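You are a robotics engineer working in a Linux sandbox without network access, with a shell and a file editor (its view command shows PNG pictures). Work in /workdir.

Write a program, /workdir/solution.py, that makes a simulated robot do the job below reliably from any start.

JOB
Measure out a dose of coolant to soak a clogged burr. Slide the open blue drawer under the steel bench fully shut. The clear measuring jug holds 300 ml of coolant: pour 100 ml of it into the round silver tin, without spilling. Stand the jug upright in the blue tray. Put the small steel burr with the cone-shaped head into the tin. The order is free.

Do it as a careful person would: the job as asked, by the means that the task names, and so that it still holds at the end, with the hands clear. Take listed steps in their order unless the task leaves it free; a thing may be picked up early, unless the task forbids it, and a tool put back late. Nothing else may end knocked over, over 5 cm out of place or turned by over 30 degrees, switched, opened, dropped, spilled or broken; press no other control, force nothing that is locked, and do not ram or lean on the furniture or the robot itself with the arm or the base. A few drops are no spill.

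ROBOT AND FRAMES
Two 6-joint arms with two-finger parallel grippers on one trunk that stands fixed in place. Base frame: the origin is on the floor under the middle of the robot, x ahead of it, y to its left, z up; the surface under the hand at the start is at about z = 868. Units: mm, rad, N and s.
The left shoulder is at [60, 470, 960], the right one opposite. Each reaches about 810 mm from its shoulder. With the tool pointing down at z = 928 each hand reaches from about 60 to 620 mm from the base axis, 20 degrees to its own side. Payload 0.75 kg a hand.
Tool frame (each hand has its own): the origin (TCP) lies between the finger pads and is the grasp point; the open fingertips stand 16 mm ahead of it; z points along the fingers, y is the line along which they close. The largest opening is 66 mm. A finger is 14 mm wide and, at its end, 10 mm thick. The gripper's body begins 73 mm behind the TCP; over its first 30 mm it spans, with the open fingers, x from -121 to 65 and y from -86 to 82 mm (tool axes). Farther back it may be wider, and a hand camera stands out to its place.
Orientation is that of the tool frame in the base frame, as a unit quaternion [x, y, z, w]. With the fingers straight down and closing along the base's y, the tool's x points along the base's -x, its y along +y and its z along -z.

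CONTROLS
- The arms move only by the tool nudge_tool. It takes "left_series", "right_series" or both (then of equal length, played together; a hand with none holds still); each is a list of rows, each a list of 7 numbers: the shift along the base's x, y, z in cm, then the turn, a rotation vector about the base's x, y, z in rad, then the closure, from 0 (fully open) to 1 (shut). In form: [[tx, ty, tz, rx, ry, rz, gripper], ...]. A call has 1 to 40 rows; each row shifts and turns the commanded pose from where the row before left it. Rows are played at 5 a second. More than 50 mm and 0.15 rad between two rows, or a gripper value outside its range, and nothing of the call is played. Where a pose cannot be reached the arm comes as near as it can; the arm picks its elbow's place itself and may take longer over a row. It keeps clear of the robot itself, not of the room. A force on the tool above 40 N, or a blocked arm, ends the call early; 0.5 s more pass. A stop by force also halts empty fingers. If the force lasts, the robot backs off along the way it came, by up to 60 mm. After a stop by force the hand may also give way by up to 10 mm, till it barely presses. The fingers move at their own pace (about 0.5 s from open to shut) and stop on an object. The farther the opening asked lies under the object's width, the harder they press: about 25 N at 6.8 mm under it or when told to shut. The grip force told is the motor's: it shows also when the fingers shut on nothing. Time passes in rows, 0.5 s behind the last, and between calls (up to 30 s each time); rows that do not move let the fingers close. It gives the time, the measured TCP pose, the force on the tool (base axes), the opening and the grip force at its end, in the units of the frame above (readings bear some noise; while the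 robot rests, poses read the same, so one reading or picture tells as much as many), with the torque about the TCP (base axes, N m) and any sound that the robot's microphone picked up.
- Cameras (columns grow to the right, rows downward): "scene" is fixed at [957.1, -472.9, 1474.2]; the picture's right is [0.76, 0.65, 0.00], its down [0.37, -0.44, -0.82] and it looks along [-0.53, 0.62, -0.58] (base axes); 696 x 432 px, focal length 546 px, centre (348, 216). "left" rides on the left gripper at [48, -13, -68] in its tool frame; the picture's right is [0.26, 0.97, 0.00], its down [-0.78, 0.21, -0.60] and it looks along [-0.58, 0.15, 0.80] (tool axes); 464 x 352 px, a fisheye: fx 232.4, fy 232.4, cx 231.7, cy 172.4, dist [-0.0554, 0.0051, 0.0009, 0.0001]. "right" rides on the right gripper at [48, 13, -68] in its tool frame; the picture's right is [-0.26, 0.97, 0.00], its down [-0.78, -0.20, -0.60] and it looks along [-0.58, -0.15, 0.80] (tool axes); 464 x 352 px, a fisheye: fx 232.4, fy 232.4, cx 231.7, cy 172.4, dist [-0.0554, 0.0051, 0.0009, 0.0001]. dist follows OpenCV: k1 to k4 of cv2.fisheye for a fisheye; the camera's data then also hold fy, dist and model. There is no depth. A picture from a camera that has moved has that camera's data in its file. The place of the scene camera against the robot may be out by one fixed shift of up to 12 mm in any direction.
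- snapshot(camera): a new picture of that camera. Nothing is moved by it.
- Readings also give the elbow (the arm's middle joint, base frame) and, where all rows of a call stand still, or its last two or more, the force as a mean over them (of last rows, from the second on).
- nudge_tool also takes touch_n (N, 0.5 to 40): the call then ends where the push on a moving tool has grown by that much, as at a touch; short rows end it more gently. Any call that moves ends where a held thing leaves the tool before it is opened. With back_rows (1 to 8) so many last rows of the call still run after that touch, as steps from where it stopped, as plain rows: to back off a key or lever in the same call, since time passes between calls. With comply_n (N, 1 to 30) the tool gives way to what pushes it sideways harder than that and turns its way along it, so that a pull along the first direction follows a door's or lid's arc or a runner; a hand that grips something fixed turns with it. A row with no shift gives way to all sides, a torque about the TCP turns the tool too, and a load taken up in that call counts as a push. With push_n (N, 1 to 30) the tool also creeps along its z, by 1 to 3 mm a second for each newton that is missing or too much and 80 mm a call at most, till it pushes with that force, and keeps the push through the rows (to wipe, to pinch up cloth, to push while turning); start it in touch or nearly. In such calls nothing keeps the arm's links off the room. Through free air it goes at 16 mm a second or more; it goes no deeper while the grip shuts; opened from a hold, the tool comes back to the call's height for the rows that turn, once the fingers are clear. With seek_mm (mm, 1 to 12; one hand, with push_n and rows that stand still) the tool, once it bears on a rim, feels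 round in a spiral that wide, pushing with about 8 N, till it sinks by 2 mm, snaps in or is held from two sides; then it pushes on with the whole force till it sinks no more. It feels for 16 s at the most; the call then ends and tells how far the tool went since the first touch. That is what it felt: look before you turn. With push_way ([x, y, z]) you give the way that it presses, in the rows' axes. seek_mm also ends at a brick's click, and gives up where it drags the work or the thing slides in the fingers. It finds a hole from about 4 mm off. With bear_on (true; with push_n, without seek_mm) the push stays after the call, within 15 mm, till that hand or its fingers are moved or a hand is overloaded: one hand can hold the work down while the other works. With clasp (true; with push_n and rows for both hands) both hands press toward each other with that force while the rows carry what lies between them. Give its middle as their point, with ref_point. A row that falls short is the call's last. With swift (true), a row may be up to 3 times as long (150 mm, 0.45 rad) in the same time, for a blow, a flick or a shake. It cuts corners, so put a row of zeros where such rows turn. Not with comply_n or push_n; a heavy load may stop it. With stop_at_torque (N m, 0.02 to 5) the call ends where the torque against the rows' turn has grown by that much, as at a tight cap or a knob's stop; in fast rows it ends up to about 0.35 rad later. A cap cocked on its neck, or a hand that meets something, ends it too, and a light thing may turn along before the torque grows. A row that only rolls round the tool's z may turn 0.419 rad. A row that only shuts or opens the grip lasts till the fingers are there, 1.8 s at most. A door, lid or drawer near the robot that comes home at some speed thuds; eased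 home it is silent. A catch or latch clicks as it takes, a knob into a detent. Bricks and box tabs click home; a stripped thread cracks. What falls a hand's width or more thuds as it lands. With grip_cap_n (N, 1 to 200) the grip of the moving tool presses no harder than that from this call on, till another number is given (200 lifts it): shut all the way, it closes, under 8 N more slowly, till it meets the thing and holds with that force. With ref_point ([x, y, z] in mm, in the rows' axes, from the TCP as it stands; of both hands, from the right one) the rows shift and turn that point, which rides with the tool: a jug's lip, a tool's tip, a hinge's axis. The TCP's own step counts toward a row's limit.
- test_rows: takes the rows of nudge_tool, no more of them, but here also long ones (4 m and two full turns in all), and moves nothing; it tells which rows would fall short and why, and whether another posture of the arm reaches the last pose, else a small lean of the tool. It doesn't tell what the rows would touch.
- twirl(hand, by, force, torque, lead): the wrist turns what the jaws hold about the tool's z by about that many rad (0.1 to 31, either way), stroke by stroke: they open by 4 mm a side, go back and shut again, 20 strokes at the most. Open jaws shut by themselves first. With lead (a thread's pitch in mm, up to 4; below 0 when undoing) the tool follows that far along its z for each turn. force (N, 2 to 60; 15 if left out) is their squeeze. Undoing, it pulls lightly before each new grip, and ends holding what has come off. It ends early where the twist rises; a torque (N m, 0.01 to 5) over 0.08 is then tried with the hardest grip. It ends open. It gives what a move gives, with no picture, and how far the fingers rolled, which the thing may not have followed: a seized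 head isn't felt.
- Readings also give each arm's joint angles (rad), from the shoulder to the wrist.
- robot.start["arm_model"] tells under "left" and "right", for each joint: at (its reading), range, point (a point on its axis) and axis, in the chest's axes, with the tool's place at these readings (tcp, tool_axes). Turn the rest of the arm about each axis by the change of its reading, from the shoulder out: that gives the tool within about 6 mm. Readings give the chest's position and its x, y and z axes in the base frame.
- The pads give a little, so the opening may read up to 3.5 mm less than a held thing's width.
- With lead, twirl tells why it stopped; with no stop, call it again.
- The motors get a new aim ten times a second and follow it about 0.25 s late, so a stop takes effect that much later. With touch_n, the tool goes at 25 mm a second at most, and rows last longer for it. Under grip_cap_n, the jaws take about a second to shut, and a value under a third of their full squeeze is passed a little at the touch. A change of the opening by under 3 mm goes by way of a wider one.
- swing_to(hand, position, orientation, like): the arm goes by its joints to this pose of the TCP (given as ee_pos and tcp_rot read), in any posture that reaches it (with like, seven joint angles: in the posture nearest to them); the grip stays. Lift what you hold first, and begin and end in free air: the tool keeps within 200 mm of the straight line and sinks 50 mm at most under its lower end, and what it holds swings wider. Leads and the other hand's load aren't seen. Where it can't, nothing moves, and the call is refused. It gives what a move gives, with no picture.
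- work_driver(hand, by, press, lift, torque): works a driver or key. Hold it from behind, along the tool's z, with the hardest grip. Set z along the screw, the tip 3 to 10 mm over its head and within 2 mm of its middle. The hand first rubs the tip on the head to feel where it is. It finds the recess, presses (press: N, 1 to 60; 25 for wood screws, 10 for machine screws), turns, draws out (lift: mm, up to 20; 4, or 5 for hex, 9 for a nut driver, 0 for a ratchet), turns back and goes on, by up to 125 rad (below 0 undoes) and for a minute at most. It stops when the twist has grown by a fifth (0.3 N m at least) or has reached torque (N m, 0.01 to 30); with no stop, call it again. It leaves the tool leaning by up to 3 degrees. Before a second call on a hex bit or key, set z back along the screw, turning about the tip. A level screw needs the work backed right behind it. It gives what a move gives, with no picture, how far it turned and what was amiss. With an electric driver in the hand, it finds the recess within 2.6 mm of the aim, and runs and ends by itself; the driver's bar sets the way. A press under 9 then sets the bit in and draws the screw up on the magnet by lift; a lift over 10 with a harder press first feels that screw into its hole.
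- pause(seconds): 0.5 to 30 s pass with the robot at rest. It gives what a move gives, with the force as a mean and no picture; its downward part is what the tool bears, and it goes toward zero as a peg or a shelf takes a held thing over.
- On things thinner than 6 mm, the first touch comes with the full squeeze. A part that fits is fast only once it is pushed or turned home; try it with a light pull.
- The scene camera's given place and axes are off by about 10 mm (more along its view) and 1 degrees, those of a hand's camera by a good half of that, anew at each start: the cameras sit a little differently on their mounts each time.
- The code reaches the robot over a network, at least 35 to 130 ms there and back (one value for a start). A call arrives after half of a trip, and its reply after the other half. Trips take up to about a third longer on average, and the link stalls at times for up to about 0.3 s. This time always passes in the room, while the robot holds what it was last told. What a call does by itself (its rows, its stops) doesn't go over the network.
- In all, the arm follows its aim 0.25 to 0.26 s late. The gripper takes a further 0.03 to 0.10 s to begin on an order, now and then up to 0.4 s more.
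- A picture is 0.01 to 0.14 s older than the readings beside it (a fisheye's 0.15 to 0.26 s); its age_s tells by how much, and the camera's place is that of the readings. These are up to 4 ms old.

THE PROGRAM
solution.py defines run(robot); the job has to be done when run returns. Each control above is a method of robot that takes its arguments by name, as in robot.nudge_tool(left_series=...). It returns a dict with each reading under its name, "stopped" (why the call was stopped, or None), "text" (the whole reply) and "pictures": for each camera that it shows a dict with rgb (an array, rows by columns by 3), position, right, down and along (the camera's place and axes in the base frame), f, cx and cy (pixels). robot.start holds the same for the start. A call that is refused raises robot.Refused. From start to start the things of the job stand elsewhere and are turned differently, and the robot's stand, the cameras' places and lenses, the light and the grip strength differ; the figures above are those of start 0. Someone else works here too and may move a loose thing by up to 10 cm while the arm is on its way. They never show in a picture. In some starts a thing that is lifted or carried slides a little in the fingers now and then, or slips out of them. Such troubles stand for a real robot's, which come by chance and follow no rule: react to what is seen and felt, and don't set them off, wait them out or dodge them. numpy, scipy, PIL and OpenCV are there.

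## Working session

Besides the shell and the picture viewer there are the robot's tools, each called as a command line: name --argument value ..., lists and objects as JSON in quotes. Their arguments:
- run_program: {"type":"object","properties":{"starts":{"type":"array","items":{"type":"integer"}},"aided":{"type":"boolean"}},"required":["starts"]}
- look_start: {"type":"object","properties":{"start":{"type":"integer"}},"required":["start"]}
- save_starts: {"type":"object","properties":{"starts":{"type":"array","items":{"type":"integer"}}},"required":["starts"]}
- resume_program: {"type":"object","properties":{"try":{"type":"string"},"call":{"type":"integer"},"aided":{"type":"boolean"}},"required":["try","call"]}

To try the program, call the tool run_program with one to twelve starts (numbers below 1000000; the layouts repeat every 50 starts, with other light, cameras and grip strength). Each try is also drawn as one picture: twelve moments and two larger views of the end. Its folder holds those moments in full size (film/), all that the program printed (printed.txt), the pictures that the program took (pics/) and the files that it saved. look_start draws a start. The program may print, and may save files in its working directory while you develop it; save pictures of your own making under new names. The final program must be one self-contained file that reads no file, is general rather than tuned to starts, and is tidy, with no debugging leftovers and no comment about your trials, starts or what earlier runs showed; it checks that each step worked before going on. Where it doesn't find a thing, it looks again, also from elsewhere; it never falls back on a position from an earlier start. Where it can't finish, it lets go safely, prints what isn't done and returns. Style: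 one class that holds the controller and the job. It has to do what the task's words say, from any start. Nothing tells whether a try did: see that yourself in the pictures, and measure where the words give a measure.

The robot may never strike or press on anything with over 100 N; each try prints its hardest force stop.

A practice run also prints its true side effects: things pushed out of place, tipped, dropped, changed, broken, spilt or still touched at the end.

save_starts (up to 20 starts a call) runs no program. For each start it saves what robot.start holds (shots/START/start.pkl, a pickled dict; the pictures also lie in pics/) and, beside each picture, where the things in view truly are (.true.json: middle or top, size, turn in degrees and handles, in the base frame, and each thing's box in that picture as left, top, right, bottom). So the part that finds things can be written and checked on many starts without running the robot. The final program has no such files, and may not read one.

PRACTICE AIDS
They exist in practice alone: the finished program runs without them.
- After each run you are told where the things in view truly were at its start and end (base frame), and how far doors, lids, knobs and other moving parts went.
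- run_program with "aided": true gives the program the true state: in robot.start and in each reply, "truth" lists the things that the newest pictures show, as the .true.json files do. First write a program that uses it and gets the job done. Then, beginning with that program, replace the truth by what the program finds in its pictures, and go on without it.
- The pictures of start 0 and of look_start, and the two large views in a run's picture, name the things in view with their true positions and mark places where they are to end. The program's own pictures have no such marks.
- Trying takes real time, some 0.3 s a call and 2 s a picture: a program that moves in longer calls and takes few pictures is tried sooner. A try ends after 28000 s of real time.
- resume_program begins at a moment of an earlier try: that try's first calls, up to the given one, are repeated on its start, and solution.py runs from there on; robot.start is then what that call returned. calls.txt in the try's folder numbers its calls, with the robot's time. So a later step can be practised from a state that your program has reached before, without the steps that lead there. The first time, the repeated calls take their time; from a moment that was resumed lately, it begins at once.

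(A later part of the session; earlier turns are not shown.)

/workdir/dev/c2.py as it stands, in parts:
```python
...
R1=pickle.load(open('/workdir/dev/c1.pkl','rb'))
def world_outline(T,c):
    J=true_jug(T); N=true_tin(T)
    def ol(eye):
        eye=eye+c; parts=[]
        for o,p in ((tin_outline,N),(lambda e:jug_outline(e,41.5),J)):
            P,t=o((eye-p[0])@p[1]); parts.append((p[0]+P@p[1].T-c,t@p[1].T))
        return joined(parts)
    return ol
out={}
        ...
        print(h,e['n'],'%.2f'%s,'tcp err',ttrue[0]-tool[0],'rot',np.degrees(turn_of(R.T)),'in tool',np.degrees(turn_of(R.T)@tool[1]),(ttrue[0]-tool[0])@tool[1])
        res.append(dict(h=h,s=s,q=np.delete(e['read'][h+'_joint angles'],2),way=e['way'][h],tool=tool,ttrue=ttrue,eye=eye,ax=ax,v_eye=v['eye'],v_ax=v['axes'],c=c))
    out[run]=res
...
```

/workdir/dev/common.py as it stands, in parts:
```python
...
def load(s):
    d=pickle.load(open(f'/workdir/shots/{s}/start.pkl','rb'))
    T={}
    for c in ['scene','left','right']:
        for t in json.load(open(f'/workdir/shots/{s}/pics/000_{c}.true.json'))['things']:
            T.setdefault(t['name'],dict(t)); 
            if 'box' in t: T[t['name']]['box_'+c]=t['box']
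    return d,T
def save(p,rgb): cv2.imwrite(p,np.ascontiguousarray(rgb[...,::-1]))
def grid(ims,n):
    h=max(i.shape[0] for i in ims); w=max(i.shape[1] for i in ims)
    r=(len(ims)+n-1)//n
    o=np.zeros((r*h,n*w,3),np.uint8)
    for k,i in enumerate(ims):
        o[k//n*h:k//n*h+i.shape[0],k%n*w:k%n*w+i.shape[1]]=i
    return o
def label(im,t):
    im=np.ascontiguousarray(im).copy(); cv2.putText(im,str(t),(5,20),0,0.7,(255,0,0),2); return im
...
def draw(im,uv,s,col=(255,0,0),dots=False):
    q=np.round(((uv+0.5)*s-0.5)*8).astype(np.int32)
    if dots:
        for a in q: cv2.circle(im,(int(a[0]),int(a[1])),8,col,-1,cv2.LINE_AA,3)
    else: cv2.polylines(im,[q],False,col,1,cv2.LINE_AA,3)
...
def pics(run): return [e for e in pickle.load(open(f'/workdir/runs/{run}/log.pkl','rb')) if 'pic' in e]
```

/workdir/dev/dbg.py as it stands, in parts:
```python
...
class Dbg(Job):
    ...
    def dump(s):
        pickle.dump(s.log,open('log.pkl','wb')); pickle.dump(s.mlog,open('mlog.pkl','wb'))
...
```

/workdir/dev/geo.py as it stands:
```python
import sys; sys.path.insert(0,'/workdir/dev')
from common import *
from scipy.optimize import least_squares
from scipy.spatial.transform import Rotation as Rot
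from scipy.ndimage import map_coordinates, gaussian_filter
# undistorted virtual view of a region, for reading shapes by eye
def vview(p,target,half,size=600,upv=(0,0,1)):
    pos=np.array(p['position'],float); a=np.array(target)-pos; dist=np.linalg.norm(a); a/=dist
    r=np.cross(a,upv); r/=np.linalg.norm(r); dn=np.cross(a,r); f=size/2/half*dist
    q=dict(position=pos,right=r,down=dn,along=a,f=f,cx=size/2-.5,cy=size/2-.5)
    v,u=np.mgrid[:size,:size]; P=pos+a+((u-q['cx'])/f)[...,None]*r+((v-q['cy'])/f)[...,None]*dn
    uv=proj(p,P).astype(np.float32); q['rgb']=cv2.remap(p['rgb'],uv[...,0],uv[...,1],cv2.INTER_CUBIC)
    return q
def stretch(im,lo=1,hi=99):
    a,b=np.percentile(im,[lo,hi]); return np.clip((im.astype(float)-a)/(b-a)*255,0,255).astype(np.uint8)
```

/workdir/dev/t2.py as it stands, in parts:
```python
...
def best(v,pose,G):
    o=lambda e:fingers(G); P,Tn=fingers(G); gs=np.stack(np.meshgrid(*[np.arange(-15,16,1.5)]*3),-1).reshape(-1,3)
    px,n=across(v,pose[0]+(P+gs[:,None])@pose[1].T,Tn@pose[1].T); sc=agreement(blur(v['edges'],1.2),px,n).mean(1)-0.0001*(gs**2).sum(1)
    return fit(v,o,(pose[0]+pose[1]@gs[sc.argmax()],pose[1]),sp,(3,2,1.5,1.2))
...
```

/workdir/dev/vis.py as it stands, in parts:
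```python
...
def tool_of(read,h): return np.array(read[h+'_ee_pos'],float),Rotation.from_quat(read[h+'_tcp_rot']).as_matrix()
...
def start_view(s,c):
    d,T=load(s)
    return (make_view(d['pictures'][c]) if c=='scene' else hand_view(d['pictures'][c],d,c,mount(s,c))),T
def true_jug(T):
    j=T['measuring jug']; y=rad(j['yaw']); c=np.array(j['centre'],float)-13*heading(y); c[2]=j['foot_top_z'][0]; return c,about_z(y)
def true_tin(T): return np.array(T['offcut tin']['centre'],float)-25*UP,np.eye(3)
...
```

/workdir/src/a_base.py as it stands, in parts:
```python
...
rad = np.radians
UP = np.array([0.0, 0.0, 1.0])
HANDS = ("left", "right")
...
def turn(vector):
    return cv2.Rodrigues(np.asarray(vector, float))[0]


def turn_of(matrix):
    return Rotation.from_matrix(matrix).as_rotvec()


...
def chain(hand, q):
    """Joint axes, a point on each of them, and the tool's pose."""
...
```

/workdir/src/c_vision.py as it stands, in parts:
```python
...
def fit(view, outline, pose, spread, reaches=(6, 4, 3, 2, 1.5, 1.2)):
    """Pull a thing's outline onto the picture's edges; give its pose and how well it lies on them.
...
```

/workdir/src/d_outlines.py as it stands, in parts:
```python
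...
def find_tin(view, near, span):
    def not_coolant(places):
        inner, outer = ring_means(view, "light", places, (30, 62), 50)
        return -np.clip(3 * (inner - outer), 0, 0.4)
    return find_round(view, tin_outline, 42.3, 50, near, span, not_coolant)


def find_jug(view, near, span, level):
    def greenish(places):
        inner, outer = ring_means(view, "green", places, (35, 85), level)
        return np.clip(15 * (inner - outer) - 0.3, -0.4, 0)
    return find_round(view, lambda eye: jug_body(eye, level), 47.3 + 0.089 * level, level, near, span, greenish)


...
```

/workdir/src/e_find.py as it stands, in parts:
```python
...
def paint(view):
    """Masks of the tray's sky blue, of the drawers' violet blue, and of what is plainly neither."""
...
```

```bash
cd /workdir; cat > dev/c3.py <<'EOF'
from vis import *
R2=pickle.load(open('/workdir/dev/c2.pkl','rb'))
def grav(h,q):
    lines,pts,tool=chain(h,q)
    masses=[(0.8,(pts[1]+pts[2])/2,2),(0.7,(pts[2]+pts[3])/2,4),(1.0,pts[3]+90*tool[1][:,2],6)]
    t=np.zeros(6)
    for m,p,n in masses:
        t[:n]+=np.sum(np.cross(p-pts[:n],-m*9.8*UP)*lines[:n],1)/1000
    return t
def design(r,terms):
    lines,pts,tool=chain(r['h'],r['q']); c=r['c']
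    J=np.vstack([np.cross(lines,c-pts).T,150*lines.T])   # displacement at the object, rotation
    cols=[]
    if 'j' in terms: cols.append(J)
    if 'r' in terms: A=r['v_ax']; cols.append(np.vstack([np.cross(A,c-r['v_eye']).T,150*A.T]))
    if 't' in terms: cols.append(np.vstack([tool[1],np.zeros((3,3))])*57.3/5)
    if 'g' in terms: cols.append(J[:,1:5]*grav(r['h'],r['q'])[1:5]/np.array([3,3,1,1]))
    if 's' in terms: cols.append(J[:,1:5]*np.tanh(grav(r['h'],r['q'])[1:5]/0.1))
    if 'w' in terms: cols.append(J*r['way'])
    if 'b' in terms: cols.append(np.vstack([np.eye(3),np.zeros((3,3))])*57.3/5); E=np.eye(3); cols.append(np.vstack([np.cross(E,c-pts[0]).T,150*E]))
    return np.hstack(cols)*rad(1)
def obs(r):
    R=r['ttrue'][1]@r['tool'][1].T; d=r['ttrue'][0]+R@(r['c']-r['tool'][0])-r['c']
    return np.r_[d,150*turn_of(R)]
for run in R2:
  for h in HANDS[::-1]:
    rs=[r for r in R2[run] if r['h']==h and r['s']>0.5]; y=np.concatenate([obs(r) for r in rs])
    print(run,h,'raw rms pos %.1f rot %.2f'%(np.sqrt((y.reshape(-1,6)[:,:3]**2).sum(1).mean()),np.degrees(np.sqrt((y.reshape(-1,6)[:,3:]**2).sum(1).mean())/150)))
    for terms in ['j','jr','jrt','jrtg','jrts','jrtw','jrtb','jrtgs']:
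        A=np.vstack([design(r,terms) for r in rs]); x=np.linalg.solve(A.T@A/4+np.eye(A.shape[1])/4,A.T@y/4); e=(y-A@x).reshape(-1,6)
        print('  %-6s pos %.1f rot %.2f'%(terms,np.sqrt((e[:,:3]**2).sum(1).mean()),np.degrees(np.sqrt((e[:,3:]**2).sum(1).mean())/150)),x)
EOF
cd dev; python c3.py
```

```text
012_start25 right raw rms pos 21.6 rot 4.12
  j      pos 4.5 rot 1.00 [-1.7 -1.4  1.4  4.4 -1.2 -2.8]
  jr     pos 4.2 rot 0.96 [-1.6 -1.4  1.3  4.3 -1.2 -1.9 -0.2  0.6 -0.4]
  jrt    pos 3.4 rot 0.89 [-1.6 -1.1  1.1  4.3 -1.1 -1.8 -0.2  0.7 -0.5  3.8  1.  -7.3]
  jrtg   pos 2.4 rot 0.89 [-1.6 -1.7  1.1  4.3 -1.1 -1.8  0.   0.7 -0.6  3.2  0.8 -4.3  0.1  0.1  1.   0.6]
  jrts   pos 2.7 rot 0.87 [-1.6 -0.7  0.5  4.3 -1.1 -1.9 -0.   0.6 -0.6  3.3  0.8 -5.  -0.7  0.5  0.5  0.2]
  jrtw   pos 2.9 rot 0.87 [-1.6 -1.3  1.3  4.3 -1.  -1.4 -0.1  0.8 -0.9  3.4  1.  -5.1  0.2  0.1 -0.1 -0.1 -0.1 -0. ]
  jrtb   pos 2.8 rot 0.83 [-0.8 -2.1  1.   4.3 -1.1 -1.8 -0.1  0.7 -0.6  3.5  0.9 -6.6 -3.4 -3.2  1.8 -0.6  0.8 -0.8]
  jrtgs  pos 2.4 rot 0.88 [-1.6 -0.9  0.6  4.3 -1.2 -1.9  0.   0.6 -0.6  3.2  0.7 -4.3  0.1  0.1  0.9  0.3 -0.9  0.6  0.1  0.1]
012_start25 left raw rms pos 8.0 rot 2.22
  j      pos 4.3 rot 0.94 [ 0.2 -1.1  1.5 -0.3 -1.  -1.7]
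  jr     pos 2.5 rot 0.64 [ 0.2 -0.8  0.9 -0.1 -0.8 -2.2 -0.6  0.3 -0.3]
  jrt    pos 2.4 rot 0.63 [ 0.2 -0.7  0.8 -0.1 -0.8 -2.2 -0.6  0.2 -0.2  1.   0.4 -1.8]
  jrtg   pos 1.5 rot 0.64 [ 0.2 -1.3 -0.5 -0.1 -0.6 -2.  -0.5  0.1 -0.3  0.6  0.4 -0.6  0.2  0.9  0.7  0.1]
  jrts   pos 1.8 rot 0.64 [ 0.2 -0.4  0.3 -0.  -0.5 -2.2 -0.6  0.2 -0.3  0.6  0.5 -0.8 -0.4  0.3  0.3 -0.1]
  jrtw   pos 2.1 rot 0.60 [ 0.2 -0.8  0.8 -0.1 -0.7 -2.2 -0.6  0.1 -0.4  0.8  0.4 -1.3  0.   0.  -0.  -0.2  0.  -0. ]
  jrtb   pos 2.2 rot 0.62 [ 0.1 -1.3  0.8 -0.  -0.8 -2.1 -0.6  0.2 -0.2  0.8  0.4 -1.6 -1.1  1.2 -0.2  0.5  0.2 -0.1]
  jrtgs  pos 1.5 rot 0.65 [ 0.2 -0.7 -0.3 -0.1 -0.6 -2.  -0.5  0.1 -0.3  0.5  0.4 -0.6  0.2  0.9  0.4  0.2 -0.7 -0.3  0.2 -0. ]
012_start26 right raw rms pos 15.5 rot 3.20
  j      pos 5.3 rot 1.64 [-1.  -1.4  1.3  3.1 -0.8 -1.7]
  jr     pos 4.2 rot 1.28 [-0.9 -1.2  1.   2.9 -0.7 -2.8 -0.5 -0.1  1.8]
  jrt    pos 3.7 rot 1.24 [-0.9 -1.   0.9  2.9 -0.7 -2.5 -0.5  0.1  1.5  1.7 -0.5 -6.1]
  jrtg   pos 3.2 rot 1.14 [-0.9 -1.4  1.2  2.9 -0.7 -2.6 -0.2  0.   1.5  1.1 -0.7 -3.1  0.1 -0.2  1.   0.6]
  jrts   pos 3.3 rot 1.13 [-0.9 -0.6  0.4  2.9 -0.7 -2.7 -0.3 -0.   1.6  1.2 -0.7 -3.7 -0.6  0.4  0.5  0.2]
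  jrtw   pos 3.1 rot 1.08 [-0.9 -1.1  1.1  2.9 -0.7 -2.4 -0.3  0.1  1.4  1.7 -0.4 -4.6  0.1 -0.1 -0.2 -0.3 -0.1 -0.4]
  jrtb   pos 3.5 rot 1.14 [-0.4 -2.1  0.9  2.9 -0.7 -2.5 -0.4  0.1  1.5  1.4 -0.6 -5.6 -1.9 -1.5  2.  -0.7  0.9 -0.4]
  jrtgs  pos 3.2 rot 1.13 [-0.9 -0.7  0.6  2.9 -0.7 -2.6 -0.2  0.   1.5  1.1 -0.7 -3.   0.1 -0.2  0.7  0.3 -0.7  0.6  0.2  0.1]
012_start26 left raw rms pos 9.7 rot 2.90
  j      pos 3.6 rot 0.96 [-0.1 -1.3  1.9  0.  -1.2 -3. ]
  jr     pos 3.1 rot 0.78 [-0.  -1.1  1.6  0.1 -1.  -1.8 -0.3 -0.7  0.7]
  jrt    pos 3.0 rot 0.77 [-0.  -1.   1.5  0.1 -1.  -1.8 -0.4 -0.7  0.7  1.2 -0.1 -2.1]
  jrtg   pos 2.0 rot 0.86 [-0.1 -0.9  0.9  0.1 -0.9 -1.8 -0.2 -0.7  0.6  0.9  0.  -0.8 -0.1  0.3  0.9  0.3]
  jrts   pos 2.3 rot 0.83 [-0.1 -0.5  0.7  0.1 -0.6 -1.9 -0.3 -0.6  0.6  0.9  0.  -1.  -0.5  0.7  0.4 -0.3]
  jrtw   pos 2.6 rot 0.76 [ 0.  -1.1  1.6  0.1 -1.  -1.8 -0.3 -0.8  0.6  1.  -0.  -1.4  0.  -0.1 -0.1 -0.2 -0.  -0.2]
  jrtb   pos 2.8 rot 0.75 [-0.  -1.5  1.5  0.1 -1.  -1.4 -0.3 -0.8  0.8  1.  -0.2 -1.9 -1.   1.3 -0.   0.6  0.   0. ]
  jrtgs  pos 2.0 rot 0.83 [-0.  -0.5  0.7  0.  -0.4 -1.8 -0.2 -0.7  0.5  0.8  0.1 -0.8 -0.  -0.   0.5  0.6 -0.5  0.7  0.2 -0.7]
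```

```bash
cd /workdir; cat > dev/c4.py <<'EOF'
from vis import *
src=open('/workdir/dev/c2.py').read(); exec(src[src.index('def world_outline'):src.index('out={}')])
rng=np.random.default_rng(0); out=[]
for s in range(40):
    d,T=load(s)
    for h in HANDS:
        v,_=start_view(s,h); N=true_tin(T); c=N[0]+50*UP; tin,s1=find_tin(v,N[0],50); J=true_jug(T); jug,s2=find_jug(v,J[0],50,41.5)
        if s1<0.6 or s2<0.5: continue
        ol=world_outline(T,c); best=None; p0=tin[0]+tin[1]@(50*UP)
        for k in range(10):
            st=(p0+(rng.normal(0,3,3) if k else 0),turn(rng.normal(0,0.04,3) if k else np.zeros(3)))
            f=fit(v,ol,st,np.array([20,20,20,.08,.08,.08]))
            if best is None or f[1]>best[1]: best=f
        (p,R),sc=fit(v,ol,best[0],np.array([20,20,20,.08,.08,.08]),(2,1.5,1.2,1.2))
        tool=tool_of(d,h); ttrue=(c+(tool[0]-p)@R,R.T@tool[1])
        out.append(dict(start=s,h=h,s=sc,q=np.delete(d[h+'_joint angles'],2),way=np.zeros(6),tool=tool,ttrue=ttrue,v_eye=v['eye'],v_ax=v['axes'],c=c))
pickle.dump(out,open('/workdir/dev/c4.pkl','wb'))
EOF
cd dev; time python c4.py; cat > c5.py <<'EOF'
src=open('/workdir/dev/c3.py').read(); exec(src[:src.index('for run in R2')])
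O=pickle.load(open('/workdir/dev/c4.pkl','rb'))
M={'right':np.array([-1.35,-1.4,1.35,3.7,-1.0,-2.2]),'left':np.array([0,-1.2,1.7,-0.15,-1.1,-2.3])}
for h in HANDS:
    Y=[];E=[]
    for r in O:
        if r['h']==h and r['s']>0.5:
            y=obs(r); e=y-design(r,'j')@M[h]; k=np.array([1,1,1,57.3/150,57.3/150,57.3/150]); Y.append(y*k); E.append(e*k); print(h,r['start'],'%.2f'%r['s'],y*k,e*k)
    print(h,'mean',np.mean(Y,0),np.mean(E,0),'sd',np.std(Y,0),np.std(E,0))
EOF
python c5.py
```

```text
left mean nan nan sd nan nan
right 0 0.68 [-13.2  -2.1 -13.   -0.3   3.5   1.2] [ -6.1 -21.   -3.1  -2.8   1.1  -1.3]
right 1 0.69 [ -8.4 -10.2   4.1  -1.    1.8  -3.8] [  3.  -25.6  10.   -4.2  -0.2  -5.6]
right 2 0.63 [12.1 10.4 15.3 -0.2 -2.9  0.3] [ 23.  -10.1  22.8  -3.3  -4.8  -2. ]
right 3 0.68 [ 2.4 21.2  1.7  0.5  0.7  3.7] [11.6  1.7 15.5 -2.7 -1.3  1.9]
right 4 0.74 [-10.5  -8.5  -6.8  -1.    2.9   0.3] [ -0.6 -26.7   3.9  -4.1   0.8  -1.5]
right 5 0.75 [-13.7 -19.   -7.7  -1.1   3.3  -2.3] [ -3.3 -34.4   2.8  -3.8   0.8  -4.3]
right 6 0.68 [-17.5   6.6  -2.3   2.4   2.7  -2.3] [ -4.5 -10.1   4.8  -0.3   0.2  -4.4]
right 7 0.64 [-7.2  2.5 -2.1  1.4  0.8 -1.4] [  2.7 -13.8   9.8  -1.3  -1.8  -3.4]
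right 8 0.77 [-3.6 13.2  1.   2.9 -1.3 -1.2] [ 6.8 -4.7 14.7  0.2 -3.8 -3.2]
right 9 0.67 [13.9 27.6  7.5 -1.6 -0.3  5.3] [23.2  7.6 24.7 -4.3 -2.8  3.3]
right 10 0.72 [ 0.5  7.3  5.  -0.4  0.4  0.4] [ 6.2 -7.3  6.7 -2.8 -1.8 -2.6]
right 11 0.83 [  2.4 -18.4  11.6  -1.4  -2.   -3.2] [ 11.8 -37.1  22.4  -4.5  -4.1  -5.1]
right 12 0.65 [11.7 18.2 18.8  1.  -4.1  1.5] [21.1  0.2 31.4 -1.7 -6.6 -0.6]
right 13 0.66 [ -5.7 -22.4   5.   -1.7   0.1  -2.4] [  1.8 -42.7  24.1  -4.4  -2.4  -4.4]
right 15 0.69 [-14.   -6.2  -4.4  -0.3   3.2  -0.5] [ -5.  -20.7   6.   -3.    0.7  -2.5]
right 16 0.72 [ 1.7 13.7 10.3  0.1 -2.   0.6] [14.1  1.  13.3 -2.6 -4.5 -1.5]
right 17 0.65 [-5.8 25.5 11.3  2.7  0.1  1.6] [ 3.6 12.6 17.4  0.  -2.4 -0.5]
right 19 0.75 [-15.7   7.2  -2.4   0.3   4.3   0.7] [-2.7 -9.4  4.6 -2.3  1.8 -1.3]
right 20 0.74 [-4.8  0.7 -8.2  0.5  2.2  2.5] [  4.7 -17.5   6.   -2.2  -0.3   0.5]
right 21 0.65 [2.5 8.3 3.9 0.5 0.3 1.5] [11.7 -4.8  8.6 -2.2 -2.1 -0.8]
right 22 0.67 [-8.1  2.5 -3.4  1.   1.6  0.3] [  2.7 -13.8   7.9  -1.7  -0.9  -1.7]
right 23 0.82 [-6.5  0.5  1.6  1.6 -0.7 -1.2] [  4.  -17.7  15.7  -1.1  -3.2  -3.1]
right 24 0.65 [-11.3   7.5  -4.8   0.9   1.8  -1.9] [-3.8 -9.9  7.7 -1.7 -0.7 -4.1]
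right 25 0.81 [-12.4  23.3 -14.6   3.6   2.8   3.4] [-5.1  6.1 -1.9  0.9  0.3  1.2]
right 26 0.70 [-9.9 18.  -2.6  3.4  1.8  1.7] [ 1.1 -0.3  4.8  0.3 -0.3 -0.3]
right 27 0.69 [ 8.2 24.7 -3.2  1.6 -0.2  3. ] [16.2  4.4 14.9 -1.5 -2.2  1.3]
right 29 0.82 [-21.1  11.4 -15.8   2.7   3.   -0.1] [-13.4  -8.9   0.5   0.1   0.5  -2.3]
right 30 0.72 [-8.1 -9.6  6.5  0.2 -0.6 -2.1] [ -0.  -28.3  21.2  -2.4  -3.1  -4.2]
right 32 0.67 [-10.4 -17.    3.2  -0.4  -0.6  -2.1] [ -3.7 -37.9  24.   -3.1  -3.1  -4.1]
right 33 0.67 [10.8 -1.   9.  -3.3 -1.   3.3] [ 20.9 -17.2  20.1  -6.   -3.6   1.3]
right 34 0.76 [ 9.2 -2.9 10.2 -0.8 -1.1  0.6] [ 19.8 -19.7  19.7  -4.   -3.1  -1.2]
right 35 0.66 [18.  -7.7 18.8 -4.9 -3.1  2.7] [ 27.4 -25.1  27.4  -8.   -5.1   0.8]
right 36 0.67 [ 4.4  1.2 13.8 -0.6 -2.2 -1.4] [ 13.  -16.   28.3  -3.3  -4.7  -3.4]
right 38 0.74 [ 5.9 -3.5 13.3 -0.1 -2.2 -1. ] [ 12.8 -24.7  30.5  -2.7  -4.7  -3.4]
right mean [-3.1  3.6  2.4  0.2  0.4  0.2] [  6.3 -13.9  13.7  -2.5  -2.   -1.8] sd [10.  13.3  9.   1.8  2.1  2.2] [10.1 13.6  9.5  1.8  2.1  2.2]
real	0m35.562s
user	0m31.855s
sys	0m0.678s
numpy/_core/fromnumeric.py:3860: RuntimeWarning: Mean of empty slice.
  return _methods._mean(a, axis=axis, dtype=dtype,
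numpy/_core/_methods.py:144: RuntimeWarning: invalid value encountered in scalar divide
  ret = ret.dtype.type(ret / rcount)
numpy/_core/_methods.py:222: RuntimeWarning: Degrees of freedom <= 0 for slice
  ret = _var(a, axis=axis, dtype=dtype, out=out, ddof=ddof,
numpy/_core/_methods.py:180: RuntimeWarning: invalid value encountered in divide
  arrmean = um.true_divide(arrmean, div, out=arrmean,
numpy/_core/_methods.py:214: RuntimeWarning: invalid value encountered in scalar divide
  ret = ret.dtype.type(ret / rcount)
```

```bash
cd /workdir
cd dev; cat > v1.py <<'EOF'
from vis import *
L=pics('011_start7')
print([(i,e['cam'],e['tag']) for i,e in enumerate(L)])
sel=[0,1,2,3,5,6,8,9,11,13,14,26]
save('a.png',grid([label(L[i]['pic']['rgb'][:352,:464],f"{i} {L[i]['cam']} {L[i]['tag']}") for i in sel],4))
EOF
python v1.py
```

```text
[(0, 'right', ''), (1, 'right', ''), (2, 'right', ''), (3, 'right', ''), (4, 'scene', ''), (5, 'left', ''), (6, 'right', ''), (7, 'left', 60), (8, 'left', 64), (9, 'left', 66), (10, 'left', 68), (11, 'left', 70), (12, 'scene', 70), (13, 'right', 70), (14, 'left', 71), (15, 'left', 72), (16, 'left', 73), (17, 'left', 74), (18, 'left', 75), (19, 'scene', 75), (20, 'right', 75), (21, 'left', 76), (22, 'left', 77), (23, 'left', 78), (24, 'left', 78), (25, 'right', 78), (26, 'scene', 78), (27, 'right', 78)]
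```

View /workdir/dev/a.png

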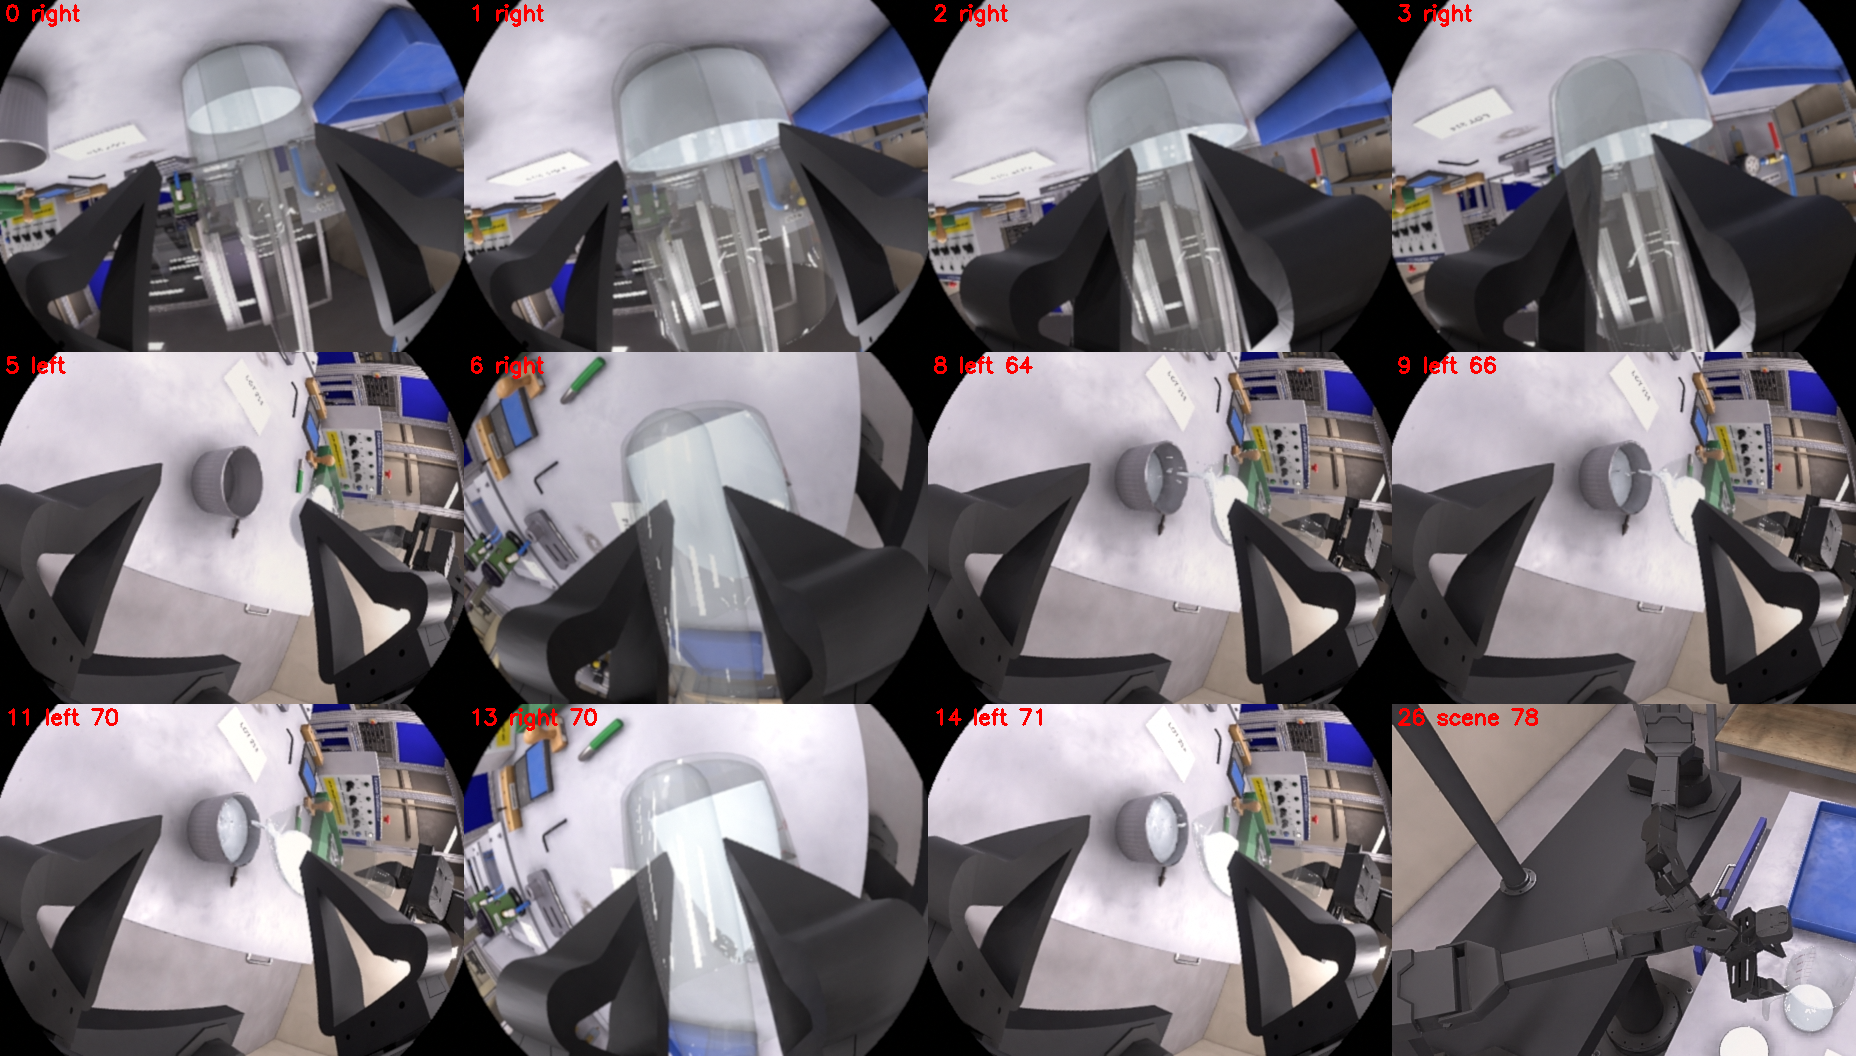

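```bash
cd /workdir/dev; cat > v2.py <<'EOF'
from vis import *
ims=[]
for s in (0,3,8,14,20,31):
    d,T=load(s); v,_=start_view(s,'left'); sky,vio,plain=paint(v)
    im=v['rgb'].copy(); 
    c,_=cv2.findContours((vio>0.5).astype(np.uint8),cv2.RETR_LIST,cv2.CHAIN_APPROX_NONE); im=up(im,1.3)
    for k in c: draw(im,k[:,0].astype(float),1.3,(255,0,0))
    ims.append(label(im,s))
print([ (k,v) for k,v in T.items() if 'drawer' in k])
save('a.png',grid(ims,3))
EOF
python v2.py
```

```text
[('left bench drawer', {'name': 'left bench drawer', 'centre': [441.0, 200.0, 780.0], 'handles': [[262.0, 200.0, 800.0]], 'moves': 'slides', 'axis': [-1.0, 0.0, 0.0], 'now': 60.0, 'shut_open': [0.0, 360.0], 'box': [278, 113, 360, 271], 'box_scene': [278, 113, 360, 271], 'box_left': [115, 53, 379, 146], 'box_right': [281, -11, 477, 132]})]
```

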